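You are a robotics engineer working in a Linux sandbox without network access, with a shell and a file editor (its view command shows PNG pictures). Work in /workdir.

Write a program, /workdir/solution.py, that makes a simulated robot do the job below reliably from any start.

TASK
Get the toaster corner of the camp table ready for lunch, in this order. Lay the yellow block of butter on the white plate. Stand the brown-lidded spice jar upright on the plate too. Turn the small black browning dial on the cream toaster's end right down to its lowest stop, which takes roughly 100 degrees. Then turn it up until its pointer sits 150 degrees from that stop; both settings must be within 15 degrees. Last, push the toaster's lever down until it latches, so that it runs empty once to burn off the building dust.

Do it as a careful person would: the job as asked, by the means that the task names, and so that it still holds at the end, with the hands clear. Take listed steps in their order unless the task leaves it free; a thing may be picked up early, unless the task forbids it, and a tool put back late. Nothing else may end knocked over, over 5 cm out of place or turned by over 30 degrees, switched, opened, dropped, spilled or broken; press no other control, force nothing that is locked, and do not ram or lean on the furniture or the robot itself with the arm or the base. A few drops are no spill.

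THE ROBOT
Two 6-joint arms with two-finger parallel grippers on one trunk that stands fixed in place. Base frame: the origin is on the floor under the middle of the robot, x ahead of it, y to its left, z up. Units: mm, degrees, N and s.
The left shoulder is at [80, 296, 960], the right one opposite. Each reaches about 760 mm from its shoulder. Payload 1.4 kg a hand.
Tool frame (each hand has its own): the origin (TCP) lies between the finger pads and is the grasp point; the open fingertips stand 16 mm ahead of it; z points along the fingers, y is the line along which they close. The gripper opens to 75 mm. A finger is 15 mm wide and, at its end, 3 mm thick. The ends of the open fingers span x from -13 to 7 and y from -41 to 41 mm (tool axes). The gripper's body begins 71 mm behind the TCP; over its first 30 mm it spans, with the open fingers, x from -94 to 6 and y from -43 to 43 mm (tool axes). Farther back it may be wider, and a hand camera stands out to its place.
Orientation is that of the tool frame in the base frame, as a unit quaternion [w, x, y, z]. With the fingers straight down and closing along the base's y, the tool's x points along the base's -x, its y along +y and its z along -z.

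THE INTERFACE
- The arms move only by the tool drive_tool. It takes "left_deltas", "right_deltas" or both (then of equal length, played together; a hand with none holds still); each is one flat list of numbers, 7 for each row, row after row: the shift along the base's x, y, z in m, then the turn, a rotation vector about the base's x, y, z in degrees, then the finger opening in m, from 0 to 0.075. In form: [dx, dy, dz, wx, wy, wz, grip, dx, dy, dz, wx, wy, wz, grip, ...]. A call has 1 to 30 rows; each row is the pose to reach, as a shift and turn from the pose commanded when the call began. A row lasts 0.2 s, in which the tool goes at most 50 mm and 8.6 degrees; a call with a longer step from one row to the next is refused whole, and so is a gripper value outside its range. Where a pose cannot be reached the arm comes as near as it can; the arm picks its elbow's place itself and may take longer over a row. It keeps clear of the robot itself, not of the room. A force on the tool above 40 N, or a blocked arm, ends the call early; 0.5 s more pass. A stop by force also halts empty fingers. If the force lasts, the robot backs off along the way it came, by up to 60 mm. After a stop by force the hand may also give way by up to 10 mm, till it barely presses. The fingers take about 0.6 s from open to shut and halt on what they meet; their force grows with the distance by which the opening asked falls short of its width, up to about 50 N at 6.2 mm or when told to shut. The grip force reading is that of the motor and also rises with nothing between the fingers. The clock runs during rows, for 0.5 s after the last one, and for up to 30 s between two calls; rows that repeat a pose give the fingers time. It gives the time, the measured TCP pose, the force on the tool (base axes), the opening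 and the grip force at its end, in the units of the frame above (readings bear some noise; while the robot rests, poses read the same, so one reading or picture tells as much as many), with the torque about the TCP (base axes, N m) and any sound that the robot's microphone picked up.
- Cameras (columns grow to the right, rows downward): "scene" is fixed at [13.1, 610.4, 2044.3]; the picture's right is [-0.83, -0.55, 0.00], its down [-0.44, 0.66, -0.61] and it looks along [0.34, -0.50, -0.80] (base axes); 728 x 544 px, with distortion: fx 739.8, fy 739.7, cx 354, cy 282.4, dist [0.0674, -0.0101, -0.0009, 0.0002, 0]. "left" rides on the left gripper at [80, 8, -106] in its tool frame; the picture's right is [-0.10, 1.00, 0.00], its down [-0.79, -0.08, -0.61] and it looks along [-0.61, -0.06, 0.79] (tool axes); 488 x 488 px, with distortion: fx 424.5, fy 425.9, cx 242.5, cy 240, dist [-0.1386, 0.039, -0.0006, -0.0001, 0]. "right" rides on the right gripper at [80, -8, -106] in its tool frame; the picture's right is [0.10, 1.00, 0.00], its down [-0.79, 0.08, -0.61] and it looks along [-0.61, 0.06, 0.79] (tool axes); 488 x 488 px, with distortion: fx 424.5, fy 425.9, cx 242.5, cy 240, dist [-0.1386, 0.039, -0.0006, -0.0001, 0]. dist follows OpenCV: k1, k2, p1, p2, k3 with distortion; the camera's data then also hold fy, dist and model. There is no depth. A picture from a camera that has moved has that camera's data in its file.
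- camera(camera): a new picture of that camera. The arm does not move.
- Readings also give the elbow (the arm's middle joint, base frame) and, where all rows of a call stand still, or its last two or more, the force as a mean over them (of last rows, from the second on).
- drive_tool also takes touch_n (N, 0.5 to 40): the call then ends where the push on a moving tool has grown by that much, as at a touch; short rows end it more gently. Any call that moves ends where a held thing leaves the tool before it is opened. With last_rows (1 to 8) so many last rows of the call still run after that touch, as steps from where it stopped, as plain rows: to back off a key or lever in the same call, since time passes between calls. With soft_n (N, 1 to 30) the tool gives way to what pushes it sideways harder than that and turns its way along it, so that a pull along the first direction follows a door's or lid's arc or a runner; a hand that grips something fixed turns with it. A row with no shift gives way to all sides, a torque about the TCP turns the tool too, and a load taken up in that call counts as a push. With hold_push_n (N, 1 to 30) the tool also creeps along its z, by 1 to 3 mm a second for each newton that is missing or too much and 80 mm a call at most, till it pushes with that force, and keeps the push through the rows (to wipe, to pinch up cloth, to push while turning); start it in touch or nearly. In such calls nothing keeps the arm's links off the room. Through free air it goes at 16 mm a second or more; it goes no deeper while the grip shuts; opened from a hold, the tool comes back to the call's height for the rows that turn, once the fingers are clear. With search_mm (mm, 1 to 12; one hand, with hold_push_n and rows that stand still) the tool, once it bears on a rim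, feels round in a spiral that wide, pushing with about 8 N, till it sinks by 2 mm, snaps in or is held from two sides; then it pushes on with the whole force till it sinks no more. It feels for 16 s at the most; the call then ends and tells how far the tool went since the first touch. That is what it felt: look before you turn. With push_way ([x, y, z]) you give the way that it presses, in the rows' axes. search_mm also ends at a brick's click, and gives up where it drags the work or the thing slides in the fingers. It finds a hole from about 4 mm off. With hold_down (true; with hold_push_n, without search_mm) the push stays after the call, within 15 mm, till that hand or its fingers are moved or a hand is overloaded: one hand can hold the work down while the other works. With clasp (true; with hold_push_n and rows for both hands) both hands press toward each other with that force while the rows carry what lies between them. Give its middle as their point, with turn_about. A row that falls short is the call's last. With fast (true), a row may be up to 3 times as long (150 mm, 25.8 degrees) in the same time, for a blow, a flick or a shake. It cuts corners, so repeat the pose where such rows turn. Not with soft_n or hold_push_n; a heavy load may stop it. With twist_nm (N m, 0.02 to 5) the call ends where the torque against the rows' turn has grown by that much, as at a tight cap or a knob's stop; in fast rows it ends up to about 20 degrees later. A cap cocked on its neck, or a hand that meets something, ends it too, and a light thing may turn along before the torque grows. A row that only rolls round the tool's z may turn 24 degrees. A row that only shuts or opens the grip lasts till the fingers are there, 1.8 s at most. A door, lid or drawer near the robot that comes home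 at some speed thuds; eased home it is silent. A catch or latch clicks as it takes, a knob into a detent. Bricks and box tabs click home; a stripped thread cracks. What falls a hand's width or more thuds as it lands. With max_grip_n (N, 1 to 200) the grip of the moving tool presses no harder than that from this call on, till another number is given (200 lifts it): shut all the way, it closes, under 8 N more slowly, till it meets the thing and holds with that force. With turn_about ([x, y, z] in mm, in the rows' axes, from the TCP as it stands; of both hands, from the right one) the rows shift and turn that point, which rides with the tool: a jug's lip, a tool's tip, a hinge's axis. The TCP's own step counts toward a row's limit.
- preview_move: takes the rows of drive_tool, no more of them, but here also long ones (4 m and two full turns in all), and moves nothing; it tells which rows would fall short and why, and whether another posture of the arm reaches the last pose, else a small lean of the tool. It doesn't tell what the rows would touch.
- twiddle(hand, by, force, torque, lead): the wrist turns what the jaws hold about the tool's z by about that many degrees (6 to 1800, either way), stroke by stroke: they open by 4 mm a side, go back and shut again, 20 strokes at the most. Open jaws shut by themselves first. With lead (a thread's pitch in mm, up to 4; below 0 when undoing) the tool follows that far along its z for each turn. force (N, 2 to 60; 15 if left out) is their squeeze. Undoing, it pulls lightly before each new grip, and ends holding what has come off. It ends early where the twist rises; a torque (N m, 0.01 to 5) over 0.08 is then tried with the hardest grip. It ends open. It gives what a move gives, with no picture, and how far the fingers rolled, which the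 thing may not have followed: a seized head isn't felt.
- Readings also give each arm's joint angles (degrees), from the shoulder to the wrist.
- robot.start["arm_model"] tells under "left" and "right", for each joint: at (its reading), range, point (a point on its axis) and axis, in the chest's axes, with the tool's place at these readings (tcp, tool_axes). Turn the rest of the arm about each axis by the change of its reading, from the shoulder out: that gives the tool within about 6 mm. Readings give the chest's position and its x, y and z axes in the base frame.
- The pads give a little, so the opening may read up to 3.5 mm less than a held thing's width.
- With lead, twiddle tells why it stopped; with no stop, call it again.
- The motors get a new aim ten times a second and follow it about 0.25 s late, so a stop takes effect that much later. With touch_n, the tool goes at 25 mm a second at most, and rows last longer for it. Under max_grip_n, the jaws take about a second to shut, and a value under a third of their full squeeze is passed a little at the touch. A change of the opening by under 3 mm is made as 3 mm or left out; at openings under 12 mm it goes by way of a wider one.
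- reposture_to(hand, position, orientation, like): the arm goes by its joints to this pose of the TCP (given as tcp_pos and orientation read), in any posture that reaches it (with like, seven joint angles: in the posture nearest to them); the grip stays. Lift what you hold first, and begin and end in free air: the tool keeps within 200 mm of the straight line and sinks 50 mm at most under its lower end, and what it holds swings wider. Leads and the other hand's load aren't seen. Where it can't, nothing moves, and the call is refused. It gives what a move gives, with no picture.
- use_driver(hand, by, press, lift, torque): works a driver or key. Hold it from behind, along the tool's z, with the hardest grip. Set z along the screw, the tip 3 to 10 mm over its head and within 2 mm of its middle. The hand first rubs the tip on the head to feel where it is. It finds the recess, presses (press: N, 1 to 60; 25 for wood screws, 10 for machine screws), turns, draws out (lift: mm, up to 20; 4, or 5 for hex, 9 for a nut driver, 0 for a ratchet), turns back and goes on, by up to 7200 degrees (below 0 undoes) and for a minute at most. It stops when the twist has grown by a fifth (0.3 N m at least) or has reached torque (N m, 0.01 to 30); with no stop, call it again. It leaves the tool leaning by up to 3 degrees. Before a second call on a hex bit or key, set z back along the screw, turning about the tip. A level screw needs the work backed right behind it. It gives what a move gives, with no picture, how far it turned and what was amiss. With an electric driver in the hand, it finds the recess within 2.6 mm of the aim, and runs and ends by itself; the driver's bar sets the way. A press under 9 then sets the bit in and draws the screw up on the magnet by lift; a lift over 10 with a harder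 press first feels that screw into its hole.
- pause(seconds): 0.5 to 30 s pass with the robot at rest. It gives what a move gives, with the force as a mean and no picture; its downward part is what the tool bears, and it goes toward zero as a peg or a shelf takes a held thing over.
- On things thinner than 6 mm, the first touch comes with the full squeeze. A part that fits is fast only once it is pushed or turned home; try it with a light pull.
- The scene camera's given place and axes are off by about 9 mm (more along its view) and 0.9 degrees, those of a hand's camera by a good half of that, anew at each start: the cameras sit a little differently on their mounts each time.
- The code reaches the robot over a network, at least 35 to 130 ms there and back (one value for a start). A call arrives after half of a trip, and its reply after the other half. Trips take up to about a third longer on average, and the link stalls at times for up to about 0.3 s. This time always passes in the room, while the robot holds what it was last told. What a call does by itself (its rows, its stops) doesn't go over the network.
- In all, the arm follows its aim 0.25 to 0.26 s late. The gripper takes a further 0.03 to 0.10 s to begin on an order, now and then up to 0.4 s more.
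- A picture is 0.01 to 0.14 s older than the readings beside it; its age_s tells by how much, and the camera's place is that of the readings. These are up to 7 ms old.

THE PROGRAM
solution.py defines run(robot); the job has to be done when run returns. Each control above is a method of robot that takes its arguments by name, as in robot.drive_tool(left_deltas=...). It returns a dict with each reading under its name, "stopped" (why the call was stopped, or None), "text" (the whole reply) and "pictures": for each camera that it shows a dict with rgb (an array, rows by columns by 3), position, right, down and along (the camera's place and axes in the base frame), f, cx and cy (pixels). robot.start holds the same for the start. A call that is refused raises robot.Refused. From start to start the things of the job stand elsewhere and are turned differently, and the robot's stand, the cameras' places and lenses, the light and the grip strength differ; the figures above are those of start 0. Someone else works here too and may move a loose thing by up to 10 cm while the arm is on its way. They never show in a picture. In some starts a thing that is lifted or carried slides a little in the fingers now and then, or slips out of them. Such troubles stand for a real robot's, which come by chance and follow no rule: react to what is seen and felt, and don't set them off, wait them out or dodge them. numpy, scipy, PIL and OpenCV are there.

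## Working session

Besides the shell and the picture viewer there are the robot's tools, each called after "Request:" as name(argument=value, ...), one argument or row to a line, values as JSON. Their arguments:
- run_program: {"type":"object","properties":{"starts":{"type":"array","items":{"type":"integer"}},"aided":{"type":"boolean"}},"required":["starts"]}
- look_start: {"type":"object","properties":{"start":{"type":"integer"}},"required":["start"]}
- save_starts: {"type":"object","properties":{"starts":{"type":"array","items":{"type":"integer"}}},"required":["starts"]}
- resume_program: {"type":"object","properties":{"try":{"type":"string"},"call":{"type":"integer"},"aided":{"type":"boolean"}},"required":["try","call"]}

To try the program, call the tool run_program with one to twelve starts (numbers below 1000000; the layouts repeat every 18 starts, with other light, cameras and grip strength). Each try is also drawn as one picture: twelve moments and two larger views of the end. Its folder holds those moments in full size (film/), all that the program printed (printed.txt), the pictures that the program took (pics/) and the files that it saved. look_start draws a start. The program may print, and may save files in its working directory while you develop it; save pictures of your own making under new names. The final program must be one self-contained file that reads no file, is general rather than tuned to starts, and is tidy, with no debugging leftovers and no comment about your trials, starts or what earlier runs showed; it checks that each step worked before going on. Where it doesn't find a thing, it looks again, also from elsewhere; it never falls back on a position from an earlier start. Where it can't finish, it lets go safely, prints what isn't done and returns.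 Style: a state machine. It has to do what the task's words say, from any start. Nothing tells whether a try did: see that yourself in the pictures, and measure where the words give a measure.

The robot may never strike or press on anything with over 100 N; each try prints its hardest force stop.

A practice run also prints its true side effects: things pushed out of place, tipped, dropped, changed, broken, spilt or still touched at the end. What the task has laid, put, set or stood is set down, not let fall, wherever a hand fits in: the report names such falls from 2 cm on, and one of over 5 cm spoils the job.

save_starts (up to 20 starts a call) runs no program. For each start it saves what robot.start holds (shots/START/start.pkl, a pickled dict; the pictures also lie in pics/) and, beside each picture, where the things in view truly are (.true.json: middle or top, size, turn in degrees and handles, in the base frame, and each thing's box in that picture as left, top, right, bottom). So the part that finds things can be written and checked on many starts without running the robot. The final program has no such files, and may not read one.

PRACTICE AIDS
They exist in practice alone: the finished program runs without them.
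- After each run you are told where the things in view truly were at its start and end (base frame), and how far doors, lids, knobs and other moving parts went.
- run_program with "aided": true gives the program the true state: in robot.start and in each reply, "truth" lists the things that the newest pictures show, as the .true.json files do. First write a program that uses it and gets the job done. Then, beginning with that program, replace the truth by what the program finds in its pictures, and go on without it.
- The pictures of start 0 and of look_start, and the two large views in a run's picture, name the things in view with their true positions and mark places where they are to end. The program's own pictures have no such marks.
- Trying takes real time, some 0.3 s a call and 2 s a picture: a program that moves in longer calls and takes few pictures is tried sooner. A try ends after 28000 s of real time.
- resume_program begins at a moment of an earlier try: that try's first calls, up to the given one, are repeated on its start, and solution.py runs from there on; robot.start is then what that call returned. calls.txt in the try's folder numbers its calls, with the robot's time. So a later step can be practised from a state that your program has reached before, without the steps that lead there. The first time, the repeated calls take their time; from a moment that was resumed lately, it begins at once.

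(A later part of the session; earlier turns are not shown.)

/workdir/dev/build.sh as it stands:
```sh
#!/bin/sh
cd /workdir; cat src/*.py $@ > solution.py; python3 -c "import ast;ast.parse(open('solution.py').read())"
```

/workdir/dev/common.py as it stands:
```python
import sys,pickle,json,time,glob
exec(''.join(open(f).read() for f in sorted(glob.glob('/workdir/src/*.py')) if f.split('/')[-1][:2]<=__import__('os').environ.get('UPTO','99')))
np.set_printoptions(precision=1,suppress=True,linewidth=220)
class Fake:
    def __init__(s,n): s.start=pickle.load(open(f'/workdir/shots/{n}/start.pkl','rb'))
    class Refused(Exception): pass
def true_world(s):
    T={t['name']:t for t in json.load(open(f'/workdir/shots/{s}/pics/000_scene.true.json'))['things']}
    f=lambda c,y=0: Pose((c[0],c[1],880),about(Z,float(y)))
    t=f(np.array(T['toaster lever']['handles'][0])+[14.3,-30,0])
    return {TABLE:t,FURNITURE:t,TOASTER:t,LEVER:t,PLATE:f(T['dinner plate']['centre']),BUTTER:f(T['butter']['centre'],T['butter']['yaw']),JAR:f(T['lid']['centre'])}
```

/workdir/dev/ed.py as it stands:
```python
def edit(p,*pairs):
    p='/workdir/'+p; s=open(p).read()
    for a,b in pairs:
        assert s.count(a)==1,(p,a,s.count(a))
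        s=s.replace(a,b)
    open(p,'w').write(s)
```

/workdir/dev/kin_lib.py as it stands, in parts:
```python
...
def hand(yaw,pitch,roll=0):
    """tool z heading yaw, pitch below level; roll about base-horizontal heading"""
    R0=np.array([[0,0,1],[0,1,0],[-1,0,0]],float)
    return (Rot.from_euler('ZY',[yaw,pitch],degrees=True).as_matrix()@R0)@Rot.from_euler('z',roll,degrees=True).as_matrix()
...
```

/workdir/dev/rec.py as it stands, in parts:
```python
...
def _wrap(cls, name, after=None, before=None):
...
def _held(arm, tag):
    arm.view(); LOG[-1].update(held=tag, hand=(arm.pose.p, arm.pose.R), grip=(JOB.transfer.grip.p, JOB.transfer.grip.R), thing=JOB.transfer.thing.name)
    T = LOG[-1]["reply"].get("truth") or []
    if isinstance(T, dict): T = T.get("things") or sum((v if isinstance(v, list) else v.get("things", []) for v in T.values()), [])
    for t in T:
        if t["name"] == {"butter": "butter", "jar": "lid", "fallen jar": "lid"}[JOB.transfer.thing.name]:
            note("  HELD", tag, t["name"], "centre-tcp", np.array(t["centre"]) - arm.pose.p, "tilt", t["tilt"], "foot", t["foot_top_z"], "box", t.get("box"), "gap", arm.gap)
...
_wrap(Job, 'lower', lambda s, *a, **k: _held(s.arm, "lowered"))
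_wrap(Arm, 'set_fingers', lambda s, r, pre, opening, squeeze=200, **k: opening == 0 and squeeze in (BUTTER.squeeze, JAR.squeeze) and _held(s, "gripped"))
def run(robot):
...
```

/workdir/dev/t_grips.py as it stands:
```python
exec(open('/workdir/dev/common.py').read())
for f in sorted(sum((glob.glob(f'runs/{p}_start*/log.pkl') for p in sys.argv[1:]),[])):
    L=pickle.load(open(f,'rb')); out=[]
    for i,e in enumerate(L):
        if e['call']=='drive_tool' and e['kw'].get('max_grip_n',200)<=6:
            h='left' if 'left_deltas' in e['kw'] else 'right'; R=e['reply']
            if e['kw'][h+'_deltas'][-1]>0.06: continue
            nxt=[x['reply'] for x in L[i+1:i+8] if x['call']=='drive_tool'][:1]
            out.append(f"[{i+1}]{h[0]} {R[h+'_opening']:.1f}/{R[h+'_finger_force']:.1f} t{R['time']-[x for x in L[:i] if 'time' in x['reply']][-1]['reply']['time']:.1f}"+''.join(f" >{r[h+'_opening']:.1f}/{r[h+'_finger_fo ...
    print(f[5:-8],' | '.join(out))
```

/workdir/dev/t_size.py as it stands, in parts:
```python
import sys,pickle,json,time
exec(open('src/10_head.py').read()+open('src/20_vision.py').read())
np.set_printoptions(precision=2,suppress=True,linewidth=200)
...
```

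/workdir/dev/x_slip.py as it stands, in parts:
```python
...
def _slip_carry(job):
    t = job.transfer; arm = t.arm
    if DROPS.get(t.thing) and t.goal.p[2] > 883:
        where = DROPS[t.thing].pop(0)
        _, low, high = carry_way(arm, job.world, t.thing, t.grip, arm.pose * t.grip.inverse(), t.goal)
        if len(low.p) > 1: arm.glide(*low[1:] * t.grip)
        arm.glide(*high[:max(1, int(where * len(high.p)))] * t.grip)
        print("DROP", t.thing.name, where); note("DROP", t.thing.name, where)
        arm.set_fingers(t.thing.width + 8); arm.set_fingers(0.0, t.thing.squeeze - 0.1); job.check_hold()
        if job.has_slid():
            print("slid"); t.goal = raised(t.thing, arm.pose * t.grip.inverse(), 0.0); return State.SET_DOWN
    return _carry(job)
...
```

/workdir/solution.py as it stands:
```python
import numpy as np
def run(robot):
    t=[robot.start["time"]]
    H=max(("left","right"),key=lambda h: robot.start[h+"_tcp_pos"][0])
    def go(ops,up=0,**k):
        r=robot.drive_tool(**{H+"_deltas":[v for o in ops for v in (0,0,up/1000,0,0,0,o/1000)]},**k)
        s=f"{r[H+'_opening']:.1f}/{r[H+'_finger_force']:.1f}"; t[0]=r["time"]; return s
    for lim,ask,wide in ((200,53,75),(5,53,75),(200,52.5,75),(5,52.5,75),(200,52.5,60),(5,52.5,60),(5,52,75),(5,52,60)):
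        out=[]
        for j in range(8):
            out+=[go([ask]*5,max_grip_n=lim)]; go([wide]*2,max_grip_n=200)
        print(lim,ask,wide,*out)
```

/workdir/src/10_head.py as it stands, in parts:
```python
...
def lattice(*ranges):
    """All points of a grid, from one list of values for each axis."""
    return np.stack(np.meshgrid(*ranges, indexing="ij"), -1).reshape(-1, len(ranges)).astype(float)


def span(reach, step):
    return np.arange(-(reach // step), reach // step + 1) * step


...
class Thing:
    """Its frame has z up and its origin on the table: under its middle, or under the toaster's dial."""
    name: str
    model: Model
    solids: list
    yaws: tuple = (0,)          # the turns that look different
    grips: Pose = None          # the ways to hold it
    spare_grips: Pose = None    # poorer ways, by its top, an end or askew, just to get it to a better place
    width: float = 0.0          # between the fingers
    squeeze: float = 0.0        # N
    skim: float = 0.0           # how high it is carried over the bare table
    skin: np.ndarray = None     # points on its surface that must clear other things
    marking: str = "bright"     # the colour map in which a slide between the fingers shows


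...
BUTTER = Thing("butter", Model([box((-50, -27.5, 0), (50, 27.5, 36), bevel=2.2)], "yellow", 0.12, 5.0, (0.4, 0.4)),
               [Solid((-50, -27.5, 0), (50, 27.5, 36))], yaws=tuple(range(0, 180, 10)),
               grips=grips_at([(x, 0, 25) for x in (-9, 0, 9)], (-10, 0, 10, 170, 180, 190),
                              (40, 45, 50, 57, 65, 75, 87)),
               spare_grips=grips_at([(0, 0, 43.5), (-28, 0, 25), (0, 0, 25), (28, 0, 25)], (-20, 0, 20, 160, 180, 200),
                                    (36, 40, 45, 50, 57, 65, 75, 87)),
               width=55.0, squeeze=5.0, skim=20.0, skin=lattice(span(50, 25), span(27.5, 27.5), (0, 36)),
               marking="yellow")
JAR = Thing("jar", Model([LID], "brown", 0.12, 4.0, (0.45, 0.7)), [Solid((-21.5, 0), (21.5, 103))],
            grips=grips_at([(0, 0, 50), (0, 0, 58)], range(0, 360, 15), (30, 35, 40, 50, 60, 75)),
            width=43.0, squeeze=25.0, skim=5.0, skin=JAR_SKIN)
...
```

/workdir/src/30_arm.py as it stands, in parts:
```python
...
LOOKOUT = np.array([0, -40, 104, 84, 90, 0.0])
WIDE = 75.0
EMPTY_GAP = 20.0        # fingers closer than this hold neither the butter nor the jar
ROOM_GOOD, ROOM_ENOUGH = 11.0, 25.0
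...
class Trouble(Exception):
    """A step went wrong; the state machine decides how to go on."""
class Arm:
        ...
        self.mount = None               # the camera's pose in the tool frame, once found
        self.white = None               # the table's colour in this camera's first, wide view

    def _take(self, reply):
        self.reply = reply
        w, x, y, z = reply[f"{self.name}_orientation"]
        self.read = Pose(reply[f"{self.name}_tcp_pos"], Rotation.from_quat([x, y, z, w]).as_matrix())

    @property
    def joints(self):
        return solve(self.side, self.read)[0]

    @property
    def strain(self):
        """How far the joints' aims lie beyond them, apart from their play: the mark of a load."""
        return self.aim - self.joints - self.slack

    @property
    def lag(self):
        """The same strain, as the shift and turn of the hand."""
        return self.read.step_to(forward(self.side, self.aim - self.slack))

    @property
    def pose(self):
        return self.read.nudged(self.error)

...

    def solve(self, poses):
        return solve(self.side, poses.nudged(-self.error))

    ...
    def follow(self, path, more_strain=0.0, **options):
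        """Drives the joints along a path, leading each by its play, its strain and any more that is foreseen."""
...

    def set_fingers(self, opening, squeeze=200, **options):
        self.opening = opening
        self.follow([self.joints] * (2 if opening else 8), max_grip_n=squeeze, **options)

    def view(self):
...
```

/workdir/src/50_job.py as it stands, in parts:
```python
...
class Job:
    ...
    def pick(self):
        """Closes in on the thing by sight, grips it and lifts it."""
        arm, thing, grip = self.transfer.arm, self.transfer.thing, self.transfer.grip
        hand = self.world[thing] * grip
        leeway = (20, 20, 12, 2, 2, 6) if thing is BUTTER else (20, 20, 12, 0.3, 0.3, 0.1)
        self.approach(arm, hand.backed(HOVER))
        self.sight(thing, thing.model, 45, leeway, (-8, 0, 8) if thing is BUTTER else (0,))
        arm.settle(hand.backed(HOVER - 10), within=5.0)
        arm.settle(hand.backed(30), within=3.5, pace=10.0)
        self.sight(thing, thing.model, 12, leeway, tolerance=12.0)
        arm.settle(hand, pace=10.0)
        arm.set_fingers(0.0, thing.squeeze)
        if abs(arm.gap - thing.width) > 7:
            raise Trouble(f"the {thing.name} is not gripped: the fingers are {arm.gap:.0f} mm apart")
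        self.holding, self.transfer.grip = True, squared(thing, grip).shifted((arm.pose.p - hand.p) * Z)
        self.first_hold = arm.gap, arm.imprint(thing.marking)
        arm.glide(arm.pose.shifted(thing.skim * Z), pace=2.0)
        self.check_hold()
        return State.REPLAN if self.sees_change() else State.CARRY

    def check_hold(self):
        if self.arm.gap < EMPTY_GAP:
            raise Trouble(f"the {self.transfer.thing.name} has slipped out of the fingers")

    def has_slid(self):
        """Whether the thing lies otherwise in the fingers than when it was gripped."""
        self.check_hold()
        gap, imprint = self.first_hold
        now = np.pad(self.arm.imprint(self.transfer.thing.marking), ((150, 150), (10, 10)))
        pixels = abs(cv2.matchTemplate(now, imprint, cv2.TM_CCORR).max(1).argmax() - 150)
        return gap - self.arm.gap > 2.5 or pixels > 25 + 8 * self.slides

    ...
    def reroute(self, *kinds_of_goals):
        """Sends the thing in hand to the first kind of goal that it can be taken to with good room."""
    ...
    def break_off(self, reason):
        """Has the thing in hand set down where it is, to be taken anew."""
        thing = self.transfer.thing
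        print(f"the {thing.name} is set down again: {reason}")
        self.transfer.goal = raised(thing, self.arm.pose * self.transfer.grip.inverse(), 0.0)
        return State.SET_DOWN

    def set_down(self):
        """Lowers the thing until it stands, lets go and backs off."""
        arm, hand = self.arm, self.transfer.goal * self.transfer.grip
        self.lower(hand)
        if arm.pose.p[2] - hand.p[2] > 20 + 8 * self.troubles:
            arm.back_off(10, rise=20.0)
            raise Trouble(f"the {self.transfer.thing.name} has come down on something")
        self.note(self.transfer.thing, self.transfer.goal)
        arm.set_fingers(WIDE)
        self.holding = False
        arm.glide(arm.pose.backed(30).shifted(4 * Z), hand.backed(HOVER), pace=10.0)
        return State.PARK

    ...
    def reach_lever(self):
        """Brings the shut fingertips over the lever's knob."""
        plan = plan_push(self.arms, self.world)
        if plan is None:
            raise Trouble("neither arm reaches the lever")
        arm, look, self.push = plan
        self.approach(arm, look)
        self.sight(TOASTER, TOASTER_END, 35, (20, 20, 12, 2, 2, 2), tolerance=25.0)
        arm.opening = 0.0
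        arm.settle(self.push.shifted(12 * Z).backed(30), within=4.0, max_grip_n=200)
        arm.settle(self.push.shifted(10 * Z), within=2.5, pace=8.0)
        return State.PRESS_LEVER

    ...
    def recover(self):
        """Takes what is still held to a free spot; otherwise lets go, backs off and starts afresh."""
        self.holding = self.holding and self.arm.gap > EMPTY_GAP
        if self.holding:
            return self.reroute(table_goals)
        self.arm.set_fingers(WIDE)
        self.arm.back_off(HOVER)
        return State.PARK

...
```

```bash
cd /workdir && cat > /tmp/e.py <<'E'
exec(open('dev/ed.py').read())
edit('src/10_head.py',
("""    squeeze: float = 0.0        # N
""","""    squeeze: float = 0.0        # N
    closings: tuple = (0.0,)    # the openings to try in turn; fingers told to shut would dent a soft thing
"""),
("""               width=55.0, squeeze=5.0, skim=20.0, skin=lattice(span(50, 25), span(27.5, 27.5), (0, 36)),
               marking="yellow")""",
"""               width=55.0, squeeze=5.0, closings=(53.0, 52.5, 52.5, 52.0, 51.5, 51.0), skim=20.0,
               skin=lattice(span(50, 25), span(27.5, 27.5), (0, 36)), marking="yellow")"""))
edit('src/30_arm.py',
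("""    def solve(self, poses):
""","""    @property
    def squeeze(self):
        return self.reply[f"{self.name}_finger_force"]

    @property
    def is_empty(self):
        return self.gap < EMPTY_GAP or self.squeeze < 1.0

    def solve(self, poses):
"""),
("""    def set_fingers(self, opening, squeeze=200, **options):
        self.opening = opening
        self.follow([self.joints] * (2 if opening else 8), max_grip_n=squeeze, **options)
""","""    def set_fingers(self, opening, squeeze=None):
        self.opening = opening
        self.follow([self.joints] * (8 if squeeze else 2), max_grip_n=squeeze or FULL_SQUEEZE)

    def grasp(self, thing):
        \"\"\"Closes the fingers on a thing, a little farther each time, until they hold it.\"\"\"
        for closing in thing.closings:
            self.set_fingers(closing, thing.squeeze)
            if self.squeeze > 0.6 * thing.squeeze:
                break
            self.set_fingers(WIDE)
        if abs(self.gap - thing.width) > 7:
            raise Trouble(f"the {thing.name} is not gripped: the fingers are {self.gap:.0f} mm apart")
"""),
("""WIDE = 75.0
""","""WIDE, FULL_SQUEEZE = 75.0, 200
"""))
edit('src/50_job.py',
("""        arm.set_fingers(0.0, thing.squeeze)
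        if abs(arm.gap - thing.width) > 7:
            raise Trouble(f"the {thing.name} is not gripped: the fingers are {arm.gap:.0f} mm apart")
""","""        arm.grasp(thing)
"""),
("""        if self.arm.gap < EMPTY_GAP:
            raise""","""        if self.arm.is_empty:
            raise"""),
("""        if arm.pose.p[2] - hand.p[2] > 20 + 8 * self.troubles:
""","""        if arm.pose.p[2] - hand.p[2] > 20 + 8 * self.troubles and not self.has_slid():
"""),
("within=4.0, max_grip_n=200)","within=4.0, max_grip_n=FULL_SQUEEZE)"),
("""        \"\"\"Takes what is still held to a free spot; otherwise lets go, backs off and starts afresh.\"\"\"
        self.holding = self.holding and self.arm.gap > EMPTY_GAP
        if self.holding:
            return self.reroute(table_goals)
""","""        \"\"\"Has what is still held set down; otherwise lets go, backs off and starts afresh.\"\"\"
        self.holding = self.holding and not self.arm.is_empty
        if self.holding:
            return self.break_off("it has slid in the fingers") if self.has_slid() else self.reroute(table_goals)
"""))
edit('dev/rec.py',
("""_wrap(Arm, 'set_fingers', lambda s, r, pre, opening, squeeze=200, **k: opening == 0 and squeeze in (BUTTER.squeeze, JAR.squeeze) and _held(s, "gripped"))""",
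"""_wrap(Arm, 'grasp', lambda s, *a: _held(s, "gripped"))"""))
edit('dev/x_slip.py',
("arm.set_fingers(0.0, t.thing.squeeze - 0.1)","arm.set_fingers(t.thing.closings[0], t.thing.squeeze)"))
E
python3 /tmp/e.py; grep -n "set_fingers" src/*.py; grep -n "==\|TROUBLE\|locate yellow\|correct" runs/037_start1011/notes.txt | sed -n 1,90p | cut -c1-170; cat runs/037_start1011/printed.txt
```

```text
src/30_arm.py:209:    def set_fingers(self, opening, squeeze=None):
src/30_arm.py:216:            self.set_fingers(closing, thing.squeeze)
src/30_arm.py:219:            self.set_fingers(WIDE)
src/50_job.py:339:        arm.set_fingers(WIDE)
src/50_job.py:414:        arm.set_fingers(0.0, DIAL_SQUEEZE * min(1 + self.stalls, 3))
src/50_job.py:418:        arm.set_fingers(DIAL_OPENING)
src/50_job.py:479:        self.arm.set_fingers(WIDE)
1:[0] == PARK
4:[2] == ORIENT
11:[7]   correct right by [-7.2  4.2 -3.7  0.1 -3.1  0.7] error [-7.2  4.2 -3.7  0.1 -3.1  0.7]
16:[12]   correct left by [ 1.7 -0.7 -8.4  1.  -1.3  3. ] error [-5.6  3.6 -8.4  1.  -1.3  3. ]
19:[15] == SURVEY
22:[16]   locate yellow 1 (array([562.4,  28.9, 882.7]), 102.3, [1.0, 0.98])
24:[17] == CHOOSE
25:[17] == PICK butter left 12 goal [575.5 215.1 886. ]
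27:[21]   locate yellow 1 (array([570. ,  24.2, 877.3]), 101.5, [1.0, 0.58])
28:[21]   correct left by [-6.1  6.1  0.5 -2.6  0.8  0.9] error [-11.7   9.6  -7.9  -1.5  -0.6   3.8]
31:[24]   locate yellow 1 None
32:[24] TROUBLE in pick the butter is not in sight where it was
33:[24] == RECOVER
36:[26] == PARK
38:[29] == SURVEY
41:[30]   locate yellow 1 (array([562.2,  29.9, 883.6]), 102.4, [1.0, 0.98])
43:[31] == CHOOSE
44:[31] == PICK butter left 11 goal [529.8 247.1 886. ]
46:[35]   locate yellow 1 (array([563.8,  27.8, 879.6]), 103.0, [1.0, 0.61])
47:[35]   correct left by [ 1.8  1.3 -0.1 -0.9  0.8 -0.7] error [-9.9 10.9 -8.  -2.5  0.2  3.2]
50:[38]   locate yellow 1 (array([563.1,  30. , 878. ]), 102.5, [1.0, 0.57])
51:[38]   correct left by [ 1.1 -3.5  2.4  1.2  0.  -0.1] error [-8.8  7.4 -5.6 -1.3  0.2  3. ]
58:[46] == CARRY
60:[49] == SET_DOWN
70:[59] == PARK
72:[62] == SURVEY
75:[63]   locate yellow 1 (array([553.4,  30.5, 882.5]), 110.9, [1.0, 0.98])
77:[64] == CHOOSE
78:[64] == PICK butter left 18 goal [491.2  32.1 880. ]
80:[68]   locate yellow 1 (array([556.8,  25. , 878.1]), 111.3, [1.0, 0.71])
81:[68]   correct left by [ 0.8 -0.5  5.6  3.1  1.6 -0.3] error [-8.1  7.  -0.   1.8  1.9  2.7]
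85:[72]   locate yellow 1 (array([554.5,  29.7, 881.9]), 111.0, [1.0, 0.63])
86:[72]   correct left by [-0.5 -1.  -1.9  0.4 -0.8 -0. ] error [-8.6  5.9 -2.   2.2  1.1  2.7]
92:[79] == CARRY
99:[85] == SET_DOWN
106:[92] == PARK
108:[94] == SURVEY
111:[95]   locate yellow 1 (array([496.8,  26.2, 875.2]), 120.3, [1.0, 0.96])
113:[96] == CHOOSE
114:[96] == PICK butter left 19 goal [563.6 259.4 886. ]
116:[99]   locate yellow 1 (array([496.9,  21.6, 870.5]), 119.2, [1.0, 0.81])
117:[99]   correct left by [ 0.   1.4 13.1  3.5  1.9  1.1] error [-8.6  7.3 11.1  5.7  3.   3.8]
120:[102]   locate yellow 1 (array([495. ,  28.3, 887.5]), 120.4, [1.0, 0.75])
121:[102]   correct left by [-1.   2.3 -8.3 -2.  -0.8 -0. ] error [-9.6  9.6  2.8  3.7  2.2  3.8]
126:[107] TROUBLE in pick the butter is not gripped: the fingers are 48 mm apart
127:[107] == RECOVER
130:[109] == PARK
132:[111] == SURVEY
135:[112]   locate yellow 1 (array([494.7,  25.8, 875.5]), 120.8, [1.0, 0.85])
136:[112] == INSPECT
140:[115] == PARK
144:[116] == CHOOSE
145:[116] == PICK butter left 19 goal [563.6 259.4 886. ]
147:[119]   locate yellow 1 (array([494.5,  25.3, 872.6]), 119.6, [1.0, 0.75])
148:[119]   correct left by [-0.3 -2.5 10.2  3.3  1.3  1.2] error [-9.9  7.1 13.   7.   3.5  5. ]
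151:[122]   locate yellow 1 (array([492.6,  25.9, 888.1]), 121.0, [0.98, 0.72])
152:[122]   correct left by [-1.   4.  -8.8 -1.7 -1.3 -0.2] error [-10.9  11.1   4.2   5.2   2.2   4.8]
158:[129] == CARRY
164:[135] == SET_DOWN
171:[142] == PARK
173:[144] == SURVEY
176:[145]   locate yellow 1 (array([562.7, 251.4, 880. ]), 156.8, [1.0, 0.93])
177:[145] == INSPECT
181:[148] == PARK
185:[149] == CHOOSE
186:[149] == PICK jar left 23 goal [534.  193.2 886. ]
189:[153]   correct left by [  7.6 -14.2  -4.2  -0.1   0.1  -0. ] error [-3.3 -3.1 -0.1  5.1  2.4  4.8]
197:[160]   correct left by [-0.9 -0.2 -1.3 -0.1  0.1 -0. ] error [-4.2 -3.3 -1.3  5.   2.4  4.8]
202:[166]   locate yellow 1 (array([559.1, 255. , 887.3]), 156.8, [1.0, 0.9])
203:[167] == CARRY
206:[169]   locate yellow 1 (array([559.4, 254.4, 886.8]), 157.0, [1.0, 0.85])
210:[173]   locate yellow 1 (array([559.3, 254.2, 886.5]), 157.6, [0.88, 0.87])
211:[174] == SET_DOWN
219:[182] == PARK
221:[185] == SURVEY
224:[186]   locate yellow 1 (array([561.2, 252.4, 882.5]), 156.8, [0.9, 0.94])
226:[187] == CHOOSE
227:[187] == REACH_DIAL
230:[191]   correct right by [ 1.5 -5.1  6.2 -0.9  0.8 -0.4] error [-5.7 -0.9  2.5 -0.9 -2.3  0.4]
232:[192] == DIAL_DOWN
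234:[193]   correct right by [ 0.1 -0.2  0.1 -0.   0.  -0.1] error [-5.6 -1.1  2.6 -0.9 -2.3  0.3]
238:[195]   correct right by [-2.6  3.  -0.5  0.  -0.4 -0.3] error [-8.2  1.9  2.1 -0.8 -2.7 -0.1]
246:[201]   correct right by [ 2.  -1.   0.7  0.2  0.5 -0.1] error [-6.2  0.9  2.7 -0.6 -2.2 -0.1]
250:[203]   correct right by [-2.1  1.  -0.6 -0.2 -0.3 -0.2] error [-8.2  1.8  2.1 -0.7 -2.6 -0.3]
259:[210]   correct right by [ 1.8 -0.1  0.4  0.2  0.5  0. ] error [-6.4  1.7  2.5 -0.5 -2.1 -0.3]
263:[212]   correct right by [-2.2  0.6 -0.2 -0.2 -0.4 -0.2] error [-8.6  2.3  2.3 -0.8 -2.5 -0.5]
272:[219]   correct right by [ 1.7 -1.1 -0.1  0.2 -0.  -0. ] error [-6.9  1.2  2.1 -0.6 -2.5 -0.5]
276:[221]   correct right by [-1.5  1.3 -0.7 -0.2 -0.3 -0.1] error [-8.4  2.5  1.4 -0.8 -2.8 -0.6]
284:[227]   correct right by [ 1.5 -1.6  0.6  0.   0.2  0.2] error [-6.8  1.   2.  -0.7 -2.6 -0.4]
286:[227] == DIAL_UP
PICK: the butter is not in sight where it was
the butter is set down again: it has slid in the fingers
PICK: the butter is not gripped: the fingers are 48 mm apart
done: butter laid on the plate
done: spice jar stood on the plate
done: dial turned down to its stop
done: dial turned up by 150 degrees
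done: lever latched
```

```bash
cd /workdir && COLS=3 python3 dev/overlay.py runs/037_start1011 /tmp/o.png 21 24 35 38 43 48; sed -n 52,70p runs/037_start1011/notes.txt | cut -c1-220
```

```text
[39]  l t100 n4 at [566.  29. 903.] off [ 2.   1.4 -2.3  0.   0.2  0.2] dq [ 0.9  3.7  0.1 -5.  -0.5  2.1] strain [ 0.2 -0.2  0.4 -0.2  0.1  0.2] F [-10.   4.  -2.] gap 75.0 0.1
[40]  l t101 n1 at [564.  26. 903.] off [-0.4 -2.1 -1.8  0.   0.   0. ] dq [ 0.2 -0.3  0.   0.4  0.  -0.1] strain [-0.1 -0.3  0.2  0.2 -0.   0. ] F [11. -3. -0.] gap 75.0 0.1
[41]  l t104 n8 at [563.  25. 907.] off [-1.  -0.2  4.1  0.1 -0.1 -0.1] dq [0. 0. 0. 0. 0. 0.] strain [-0.2 -0.   0.6 -0.5 -0.1  0.1] F [ 6. -2.  1.] gap 53.0 5.8
[44]  l t107 n11 at [558.  28. 914.] off [ -3.8   2.6 -13.7   0.9   1.9   0.1] dq [ 0.   0.6 -5.7  5.1 -0.   0. ] strain [-0.1 -0.7 -0.5 -1.  -0.2  0.3] F [-10.   4.  -4.] gap 52.7 4.2
[45]   locate bright 1 (array([550.6, 236.2, 886.9]), -4.9, [0.85, 0.69])
[45]   locate brown 1 (array([ 476.7, -155. ,  880.9]), 1.3, [1.0, 0.95])
[46] == CARRY
[47]  l t109 n4 at [557.  28. 952.] off [-0.1 -0.6  0.3 -0.2 -0.2  0. ] dq [ -0.    4.1 -16.5  12.4  -0.   -0. ] strain [-0.1  0.5 -2.6  0.3 -0.2  0.2] F [-6.  3. -3.] gap 52.7 3.9
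[49] == SET_DOWN
[50]  l t110 n2 at [556.  28. 935.] off [-0.2 -0.4 -9.1  0.4  1.1  0. ] dq [ 0.  -1.2  4.1 -2.9 -0.  -0. ] strain [-0.2 -0.5 -2.5 -0.1 -0.2  0.2] F [-3.  1. -4.] gap 52.7 4.7
[51]  l t111 n2 at [558.  30. 930.] off [ 2.3  0.9  2.9  0.  -0.6  0.4] dq [-0.  -3.2  8.2 -6.1  0.  -0.1] strain [-0.1 -0.2 -2.5  0.3 -0.6  0. ] F [10. -3. -1.] gap 52.7 3.6
[52]  l t112 n2 at [557.  28. 929.] off [ 1.2 -1.   6.1 -0.1 -0.5 -0.1] dq [ 0.1  0.   1.5 -0.9 -0.4 -0.2] strain [-0.2 -0.4 -1.  -0.6 -0.7  0.1] F [ 7. -2. -1.] gap 52.7 4.0
[53]  l t113 n2 at [555.  31. 914.] off [-1.1  2.3 -7.3  0.1  0.9  0.3] dq [-0.1 -0.2  2.  -1.3 -0.   0.1] strain [ 0.1 -0.7 -1.9 -0.2 -0.5 -0.1] F [10. -4. -1.] gap 52.7 4.3
[54]  l t114 n2 at [558.  28. 913.] off [ 1.7 -1.3  6.1 -0.1 -0.5  0.1] dq [ 0.2 -0.7  3.2 -3.4  0.2 -0.2] strain [-0.  -0.8 -0.4 -1.1 -0.7 -0.2] F [ 4. -1. -0.] gap 52.7 3.6
[55]  l t115 n2 at [556.  29. 909.] off [ 0.3 -0.3  4.2 -0.5 -0.7 -0. ] dq [-0.1 -0.2  1.9 -1.2 -0.2 -0.1] strain [-0.   0.2 -1.6 -0.  -0.5 -0.3] F [-12.   4.  -4.] gap 52.9 4.0
[56]  l t116 n2 at [557.  28. 909.] off [ 1.3 -0.4  7.4 -0.3 -0.7 -0.2] dq [ 0.   1.  -0.4  0.3  0.2 -0.1] strain [ 0.   0.6 -0.9 -0.5 -0.5 -0. ] F [ 3. -1.  1.] gap 52.7 4.3
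[58]  l t117 n2 at [557.  28. 909.] off [ 1.1 -0.4 -0.4 -0.1  0.2  0.1] dq [0. 0. 0. 0. 0. 0.] strain [ 0.   0.4 -0.6 -0.6 -0.4 -0.1] F [-7.  2. -1.] gap 74.6 0.1
[59]  l t120 n9 at [540.  75. 962.] off [ 2.5 -2.1 -1.9 -0.3 -0.8 -0.1] dq [-4.3 -9.3  3.4  8.7 -2.  -4.3] strain [-0.1  0.6 -1.8  1.2 -0.3 -0.2] F [13. -4.  3.] gap 74.6 0.3
[59] == PARK
```

View /tmp/o.png

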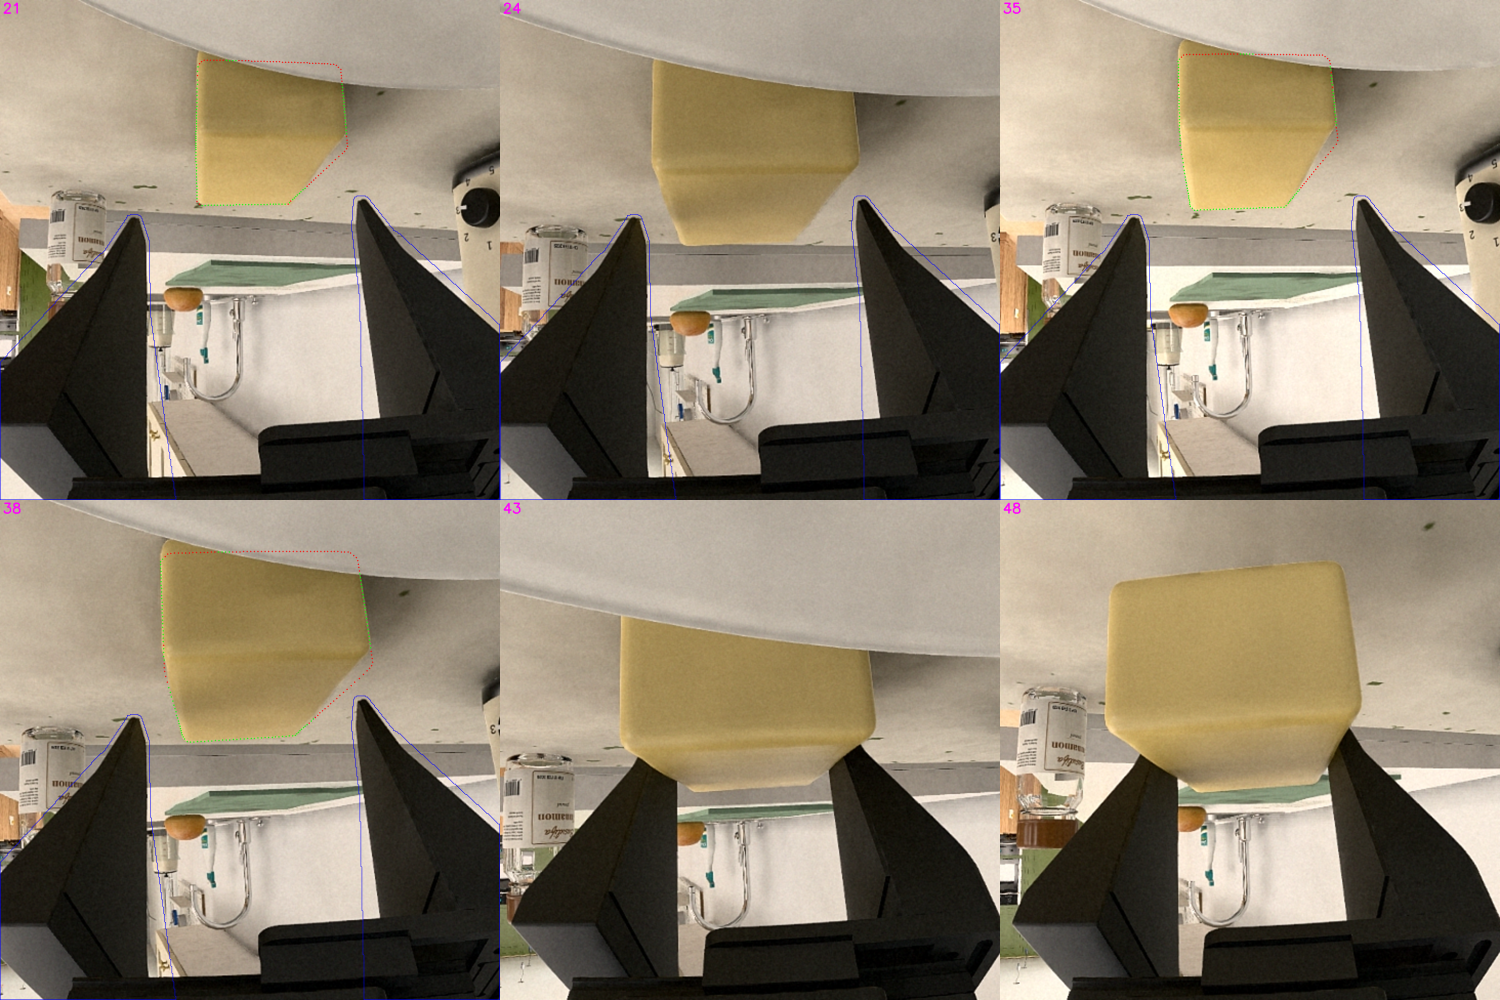

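```bash
cd /workdir && dev/build.sh dev/rec.py
```

```text
(no output)
```

Request:
run_program(
  starts=[1002,1010,1011,1009],
)

```text
start 1002: the program ran to its end; ended at 450 s after 227 calls; force stops 0; side effects: none; picture: runs/043_start1002/film.png
truly, at the start (base frame, mm): butter middle [460.0, 10.0, 898.0], turned -78.0 degrees; dinner plate middle [560.0, 230.0, 892.0], turned 180.0 degrees; spice jar middle [490.0, -148.0, 930.0], turned -65.0 degrees; toaster browning dial middle [712.0, 20.0, 918.0], turned to 100.0 degrees (shut 0.0, open 250.0); toaster lever middle [821.0, 50.0, 1006.0], slid to -0.0 (shut 0.0, open 76.0); lid middle [490.0, -148.0, 974.0], turned -65.0 degrees; microwave power dial middle [430.0, 426.0, 1074.0], turned to 180.0 degrees (shut 0.0, open 180.0); microwave door middle [458.0, 656.0, 1021.0], turned to 0.0 degrees (shut 0.0, open 100.0)
truly, at the end (base frame, mm): butter middle [562.0, 259.0, 904.0], turned -20.0 degrees; dinner plate middle [560.0, 230.0, 892.0], turned 180.0 degrees; spice jar middle [542.0, 193.0, 936.0], turned -22.0 degrees; toaster browning dial middle [712.0, 21.0, 918.0], turned to 150.5 degrees (shut 0.0, open 250.0); toaster lever middle [821.0, 51.0, 931.0], slid to 75.4 (shut 0.0, open 76.0); microwave timer dial middle [430.0, 426.0, 977.0], turned to 0.0 degrees (shut 0.0, open 300.0); microwave power dial middle [430.0, 426.0, 1074.0], turned to 180.0 degrees (shut 0.0, open 180.0); lid middle [542.0, 193.0, 981.0], turned -22.0 degrees
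truly, parts that move: toaster browning dial turns from 0 (shut) to 250 (open) degrees: 100 at the start, -0 to 153.9 on the way, 150.5 at the end; toaster lever slides from 0 (shut) to 76 (open) mm: -0 at the start, -0 to 75.4 on the way, 75.4 at the end; microwave power dial turns from 0 (shut) to 180 (open) degrees: 180 at the start, 180 to 180 on the way, 180 at the end; microwave door turns from 0 (shut) to 100 (open) degrees: 0 at the start, 0 to 0 on the way, 0 at the end; microwave timer dial turns from 0 (shut) to 300 (open) degrees: 0 at the start, 0 to 0 on the way, 0 at the end; toaster cancel button slides from 0 (shut) to 2 (open) mm: -0 at the start, -0 to -0 on the way, -0 at the end
PICK: the butter is 86 mm from where it was
PICK: the left arm was stopped: stopped in row 9 (left hand): the held thing left the tool; the commanded pose is now the measured one
the butter is set down again: it has slid in the fingers
done: butter laid on the plate
done: spice jar stood on the plate
done: dial turned down to its stop
done: dial turned up by 150 degrees
done: lever latched

start 1010: the program ran to its end; ended at 394 s after 207 calls; force stops 0; side effects: none; picture: runs/043_start1010/film.png
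truly, at the start (base frame, mm): butter middle [453.0, -17.0, 898.0], turned -126.0 degrees; dinner plate middle [510.0, 230.0, 892.0], turned 180.0 degrees; spice jar middle [451.0, -152.0, 930.0], turned -156.0 degrees; toaster browning dial middle [662.0, 20.0, 918.0], turned to 100.0 degrees (shut 0.0, open 250.0); toaster lever middle [771.0, 50.0, 1006.0], slid to -0.0 (shut 0.0, open 76.0); microwave timer dial middle [380.0, 426.0, 977.0], turned to 0.0 degrees (shut 0.0, open 300.0); lid middle [451.0, -152.0, 974.0], turned -156.0 degrees; microwave power dial middle [380.0, 426.0, 1074.0], turned to 180.0 degrees (shut 0.0, open 180.0); slice of bread middle [469.0, 531.0, 1157.0]; microwave door middle [408.0, 656.0, 1021.0], turned to 0.0 degrees (shut 0.0, open 100.0); green hand towel middle [689.0, -472.0, 913.0], its own corners [[818.0, -299.0, 913.0], [576.0, -296.0, 913.0], [567.0, -637.0, 913.0], [810.0, -640.0, 913.0]], 100% lying open; toaster cancel button middle [665.0, 80.0, 918.0], slid to -0.0 (shut 0.0, open 2.0)
truly, at the end (base frame, mm): butter middle [509.0, 256.0, 904.0], turned -169.0 degrees; dinner plate middle [510.0, 230.0, 892.0], turned -180.0 degrees; spice jar middle [535.0, 189.0, 936.0], turned -156.0 degrees; toaster browning dial middle [661.0, 20.0, 918.0], turned to 150.4 degrees (shut 0.0, open 250.0); toaster lever middle [771.0, 50.0, 931.0], slid to 75.4 (shut 0.0, open 76.0); microwave timer dial middle [380.0, 426.0, 977.0], turned to 0.0 degrees (shut 0.0, open 300.0); microwave power dial middle [380.0, 426.0, 1074.0], turned to 180.0 degrees (shut 0.0, open 180.0); lid middle [535.0, 189.0, 981.0], turned -156.0 degrees; slice of bread middle [469.0, 531.0, 1157.0]; microwave door middle [408.0, 656.0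, 1021.0], turned to 0.0 degrees (shut 0.0, open 100.0)
truly, parts that move: toaster browning dial turns from 0 (shut) to 250 (open) degrees: 100 at the start, -0 to 150.5 on the way, 150.4 at the end; toaster lever slides from 0 (shut) to 76 (open) mm: -0 at the start, -0 to 75.4 on the way, 75.4 at the end; microwave timer dial turns from 0 (shut) to 300 (open) degrees: 0 at the start, 0 to 0 on the way, 0 at the end; microwave power dial turns from 0 (shut) to 180 (open) degrees: 180 at the start, 180 to 180 on the way, 180 at the end; microwave door turns from 0 (shut) to 100 (open) degrees: 0 at the start, 0 to 0 on the way, 0 at the end; toaster cancel button slides from 0 (shut) to 2 (open) mm: -0 at the start, -0 to -0 on the way, -0 at the end
done: butter laid on the plate
done: spice jar stood on the plate
done: dial turned down to its stop
done: dial turned up by 150 degrees
done: lever latched

start 1011: the program ran to its end; ended at 418 s after 221 calls; force stops 0; side effects: none; picture: runs/043_start1011/film.png
truly, at the start (base frame, mm): butter middle [570.0, 25.0, 898.0], turned 102.0 degrees; dinner plate middle [560.0, 230.0, 892.0], turned 180.0 degrees; spice jar middle [482.0, -154.0, 930.0], turned 131.0 degrees; toaster browning dial middle [712.0, 20.0, 918.0], turned to 100.0 degrees (shut 0.0, open 250.0); toaster lever middle [821.0, 50.0, 1006.0], slid to -0.0 (shut 0.0, open 76.0); microwave timer dial middle [430.0, 426.0, 977.0], turned to 0.0 degrees (shut 0.0, open 300.0); lid middle [482.0, -154.0, 974.0], turned 131.0 degrees; microwave power dial middle [430.0, 426.0, 1074.0], turned to 180.0 degrees (shut 0.0, open 180.0); microwave door middle [458.0, 656.0, 1021.0], turned to 0.0 degrees (shut 0.0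, open 100.0)
truly, at the end (base frame, mm): butter middle [574.0, 249.0, 904.0], turned 160.0 degrees; dinner plate middle [560.0, 231.0, 892.0], turned 180.0 degrees; spice jar middle [543.0, 194.0, 936.0], turned 178.0 degrees; toaster browning dial middle [712.0, 20.0, 918.0], turned to 149.5 degrees (shut 0.0, open 250.0); toaster lever middle [821.0, 50.0, 931.0], slid to 75.4 (shut 0.0, open 76.0); microwave timer dial middle [430.0, 426.0, 977.0], turned to 0.0 degrees (shut 0.0, open 300.0); microwave power dial middle [430.0, 426.0, 1074.0], turned to 180.0 degrees (shut 0.0, open 180.0); lid middle [543.0, 194.0, 981.0], turned 178.0 degrees
truly, parts that move: toaster browning dial turns from 0 (shut) to 250 (open) degrees: 100 at the start, -0 to 154.8 on the way, 149.5 at the end; toaster lever slides from 0 (shut) to 76 (open) mm: -0 at the start, -0 to 75.4 on the way, 75.4 at the end; microwave timer dial turns from 0 (shut) to 300 (open) degrees: 0 at the start, 0 to 0 on the way, 0 at the end; microwave power dial turns from 0 (shut) to 180 (open) degrees: 180 at the start, 180 to 180 on the way, 180 at the end; microwave door turns from 0 (shut) to 100 (open) degrees: 0 at the start, 0 to 0 on the way, 0 at the end; toaster cancel button slides from 0 (shut) to 2 (open) mm: -0 at the start, -0 to -0 on the way, -0 at the end
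the butter is set down again: it has slid in the fingers
done: butter laid on the plate
done: spice jar stood on the plate
done: dial turned down to its stop
done: dial turned up by 150 degrees
done: lever latched

start 1009: the program ran to its end; ended at 420 s after 213 calls; force stops 0; side effects: none; picture: runs/043_start1009/film.png
truly, at the start (base frame, mm): butter middle [546.0, -80.0, 898.0], turned -129.0 degrees; dinner plate middle [498.0, 170.0, 892.0], turned 175.0 degrees; spice jar middle [443.0, -101.0, 930.0], turned 147.0 degrees; toaster browning dial middle [662.0, -30.0, 918.0], turned to 100.0 degrees (shut 0.0, open 250.0); toaster lever middle [771.0, 0.0, 1006.0], slid to -0.0 (shut 0.0, open 76.0); microwave power dial middle [380.0, 377.0, 1074.0], turned to 180.0 degrees (shut 0.0, open 180.0); lid middle [443.0, -101.0, 974.0], turned 147.0 degrees; microwave door middle [408.0, 606.0, 1021.0], turned to 0.0 degrees (shut 0.0, open 100.0); toaster cancel button middle [665.0, 30.0, 918.0], slid to -0.0 (shut 0.0, open 2.0); green hand towel middle [689.0, -522.0, 913.0], its own corners [[818.0, -349.0, 913.0], [576.0, -346.0, 913.0], [567.0, -687.0, 913.0], [810.0, -690.0, 913.0]], 100% lying open
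truly, at the end (base frame, mm): butter middle [475.0, 198.0, 904.0], turned -139.0 degrees; dinner plate middle [498.0, 170.0, 892.0], turned 175.0 degrees; spice jar middle [528.0, 148.0, 936.0], turned -153.0 degrees; toaster browning dial middle [661.0, -30.0, 918.0], turned to 149.5 degrees (shut 0.0, open 250.0); toaster lever middle [770.0, 0.0, 931.0], slid to 75.4 (shut 0.0, open 76.0); microwave timer dial middle [380.0, 377.0, 977.0], turned to 0.0 degrees (shut 0.0, open 300.0); microwave power dial middle [380.0, 377.0, 1074.0], turned to 180.0 degrees (shut 0.0, open 180.0); lid middle [528.0, 148.0, 981.0], turned -153.0 degrees; microwave door middle [408.0, 606.0, 1021.0], turned to 0.0 degrees (shut 0.0, open 100.0)
truly, parts that move: toaster browning dial turns from 0 (shut) to 250 (open) degrees: 100 at the start, -0 to 154.4 on the way, 149.5 at the end; toaster lever slides from 0 (shut) to 76 (open) mm: -0 at the start, -0 to 75.4 on the way, 75.4 at the end; microwave power dial turns from 0 (shut) to 180 (open) degrees: 180 at the start, 180 to 180 on the way, 180 at the end; microwave door turns from 0 (shut) to 100 (open) degrees: 0 at the start, 0 to 0 on the way, 0 at the end; toaster cancel button slides from 0 (shut) to 2 (open) mm: -0 at the start, -0 to -0 on the way, -0 at the end; microwave timer dial turns from 0 (shut) to 300 (open) degrees: 0 at the start, 0 to 0 on the way, 0 at the end
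done: butter laid on the plate
done: spice jar stood on the plate
done: dial turned down to its stop
done: dial turned up by 150 degrees
done: lever latched
```

```bash
cd /workdir && grep -n "left the tool" -B6 -A22 runs/043_start1002/notes.txt | cut -c1-230 | head -50; python3 dev/t_grips.py 043
```

```text
44-[30]  l t87 n2 at [514.  13. 955.] off [ 1.1 -1.1  0.2 -0.1 -0.1 -0.1] dq [ 1.2 -0.5  4.4 -5.8  0.3  1.1] strain [ 0.   0.5 -0.9  0.5 -0.2 -0. ] F [11. -4.  2.] gap 75.0 0.1
45-[31]  l t88 n4 at [521.  -7. 928.] off [ 0.2 -0.2  0.1 -0.1  0.2 -0.4] dq [ 1.6  4.6 -1.8 -3.3  1.   1.6] strain [ 0.1  0.1 -0.1 -0.2  0.2  0.4] F [-12.   7.  -2.] gap 75.0 0.0
46-[32]   locate yellow 1 (array([528.3, -25.3, 882.4]), 102.3, [0.98, 0.95])
47-[32]   correct left by [-0.3  1.1 -2.7 -0.6 -0.5  0.1] error [-6.8 10.1 -1.4  3.1 -3.8 -2.3]
48-[33]  l t90 n3 at [527. -24. 904.] off [-1.6  0.5 -1.2  0.3  0.3  0.2] dq [ 1.6  6.2 -6.7  0.6  1.5  1.4] strain [ 0.   0.6 -1.1  0.   0.1  0.1] F [-13.   8.  -3.] gap 75.0 0.1
49-[34]  l t93 n8 at [529. -26. 905.] off [ 2.4 -1.8  1.   0.  -0.1  0.2] dq [0. 0. 0. 0. 0. 0.] strain [-0.  -0.3  0.7 -0.8 -0.2 -0.1] F [-7.  4. -0.] gap 55.2 3.1
50:[37] TROUBLE in follow the left arm was stopped: stopped in row 9 (left hand): the held thing left the tool; the commanded pose is now the measured one
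51:[37] TROUBLE in pick the left arm was stopped: stopped in row 9 (left hand): the held thing left the tool; the commanded pose is now the measured one
52-[37] == RECOVER
53-[39] == CARRY
54-[40]  l t98 n8 at [483.  43. 912.] off [ -4.3   1.6 -13.    1.3   2.    0.1] dq [ -3.8 -21.5  33.6 -14.5   1.9   3. ] strain [-0.2 -0.8 -0.9 -0.6 -0.4 -0. ] F [10. -5. -2.] gap 53.2 2.6
55-[41]   locate bright 1 None
56-[41]   locate brown 1 (array([ 480.6, -143.4,  888.8]), -1.2, [1.0, 0.97])
57-[42]  l t99 n2 at [487.  42. 923.] off [ 0.2  0.6 -2.1  0.3  0.3 -0.1] dq [-0.2 -1.4  0.1 -1.  -0.3 -0.1] strain [-0.1 -1.2 -0.6 -1.  -0.4  0.2] F [ 9. -5. -0.] gap 53.2 2.6
58-[44] == SET_DOWN
59-[45]  l t100 n2 at [488.  42. 918.] off [ 1.7 -0.2  3.1 -0.  -0.2 -0.1] dq [-0.   0.3  1.2 -1.6 -0.  -0. ] strain [-0.1 -1.  -0.3 -1.3 -0.3  0.3] F [ 2. -0.  1.] gap 53.2 2.7
60-[46]  l t101 n2 at [485.  41. 911.] off [-0.9 -1.6  0.  -0.1 -0.1 -0.1] dq [ 0.1  0.1  1.6 -1.6  0.1  0.2] strain [-0.3 -0.8 -0.6 -1.  -0.3  0.3] F [-3.  1. -1.] gap 53.2 2.8
61-[47]  l t102 n2 at [489.  42. 909.] off [ 2.4 -0.3  5.4 -0.4 -0.7  0.2] dq [-0.2  0.5  0.9 -1.2  0.  -0.1] strain [-0.2 -0.4 -0.4 -0.8 -0.3  0.2] F [-7.  2. -1.] gap 53.2 2.9
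62-[48]  l t103 n2 at [489.  41. 908.] off [ 2.5 -1.3  7.3 -0.5 -0.9  0.1] dq [ 0.1  0.6  0.5 -0.2  0.  -0.1] strain [-0.2  0.1  0.1 -0.8 -0.3  0.1] F [1. 0. 4.] gap 53.2 3.3
63-[50]  l t104 n2 at [489.  40. 907.] off [ 1.8 -1.1 -1.7 -0.2 -0.3  0.1] dq [0. 0. 0. 0. 0. 0.] strain [-0.2  0.2 -0.6  0.4 -0.4 -0.1] F [-0. -0.  2.] gap 75.0 0.2
64-[51]  l t106 n9 at [460.  85. 960.] off [-2.   1.  -2.4 -0.1  0.8 -0. ] dq [ -3.8 -10.2   1.6  11.6  -2.1  -3.7] strain [-0.   0.1 -0.9  0.1  0.1 -0.1] F [ 0. -0. -2.] gap 75.0 0.0
65-[51] == PARK
66-[53]  l t117 n49 at [171. 311. 990.] off [ 0.9  0.9  3.8  0.  -1.1 -0.2] dq [-22.1 -62.4  40.9  37.7  25.9  26. ] strain [ 0.4  0.8 -0.3 -0.   0.2  0.5] F [ 1. -0.  2.] gap 75.0 0.1
67-[53] == SURVEY
68-[54]   locate dark 3 (array([712.1,  34.1, 879.3]), 0.1, [1.0, 0.97])
69-[54]   locate bright 1 (array([545.7, 234.3, 889.5]), -0.1, [1.0, 0.99])
70-[54]   locate yellow 1 (array([483.6,  36.3, 887.6]), 119.0, [1.0, 0.95])
71-[54] == INSPECT
72-[55]   locate brown 1 (array([ 480.3, -144. ,  889.7]), -1.3, [1.0, 0.97])
73-[55]   locate brown 1 (array([ 501.2, -104.3,  881.6]), 62.0, [1.0, 0.47])
043_start1002 [34]l 55.2/3.1 t3.2 >53.5/4.0 | [69]l 52.4/5.7 t3.1 >52.4/5.6
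043_start1009 [56]r 53.4/2.2 t3.6 >75.0/0.0 | [58]r 52.2/5.6 t3.4 >52.2/5.2
043_start1010 [25]r 52.1/5.0 t3.2 >52.1/4.9 | [57]l 52.1/5.1 t3.4 >52.1/5.1
043_start1011 [27]l 52.9/5.8 t3.4 >52.5/4.0 | [56]l 53.4/2.6 t3.4 >75.0/0.1 | [58]l 52.9/4.2 t3.4 >52.7/3.8
```

```bash
cd /workdir && COLS=3 python3 dev/overlay.py runs/043_start1002 /tmp/o.png 32 35 38 43 44 49; python3 - <<'E'
import pickle,glob,numpy as np
g=[]
for f in sorted(glob.glob('runs/03[0-9]_start*/log.pkl')+glob.glob('runs/04[0-9]_start*/log.pkl')):
    for e in pickle.load(open(f,'rb')):
        if e['call']=='drive_tool' and e['kw'].get('max_grip_n')==25:
            h='left' if 'left_deltas' in e['kw'] else 'right'; g.append((e['reply'][h+'_opening'],e['reply'][h+'_finger_force']))
print(sorted(g))
E
```

```text
[(41.1, 23.5), (41.2, 22.6), (41.3, 21.9), (41.3, 24.1), (41.3, 24.6), (41.3, 25.5), (41.4, 22.9), (41.4, 24.8), (41.4, 26.0), (41.5, 21.9), (41.5, 22.9), (41.6, 21.1), (41.6, 21.4), (41.6, 22.0), (41.6, 22.9), (41.6, 24.2), (41.6, 24.4), (41.7, 27.1), (41.8, 22.1), (42.0, 21.1), (42.0, 21.2), (42.0, 24.5), (42.1, 20.5), (42.1, 21.6), (42.1, 24.1), (42.2, 23.2), (42.2, 23.3), (42.3, 20.7), (42.3, 21.2), (42.3, 25.4), (42.3, 25.8), (42.3, 26.2), (42.4, 20.7), (42.4, 21.8), (42.4, 22.4), (42.4, 24.0), (42.4, 24.6), (42.5, 20.2), (42.5, 22.7), (42.5, 24.2), (42.6, 21.4), (42.7, 20.7), (42.7, 21.1), (42.7, 26.7), (42.9, 23.3), (42.9, 24.1)]
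```

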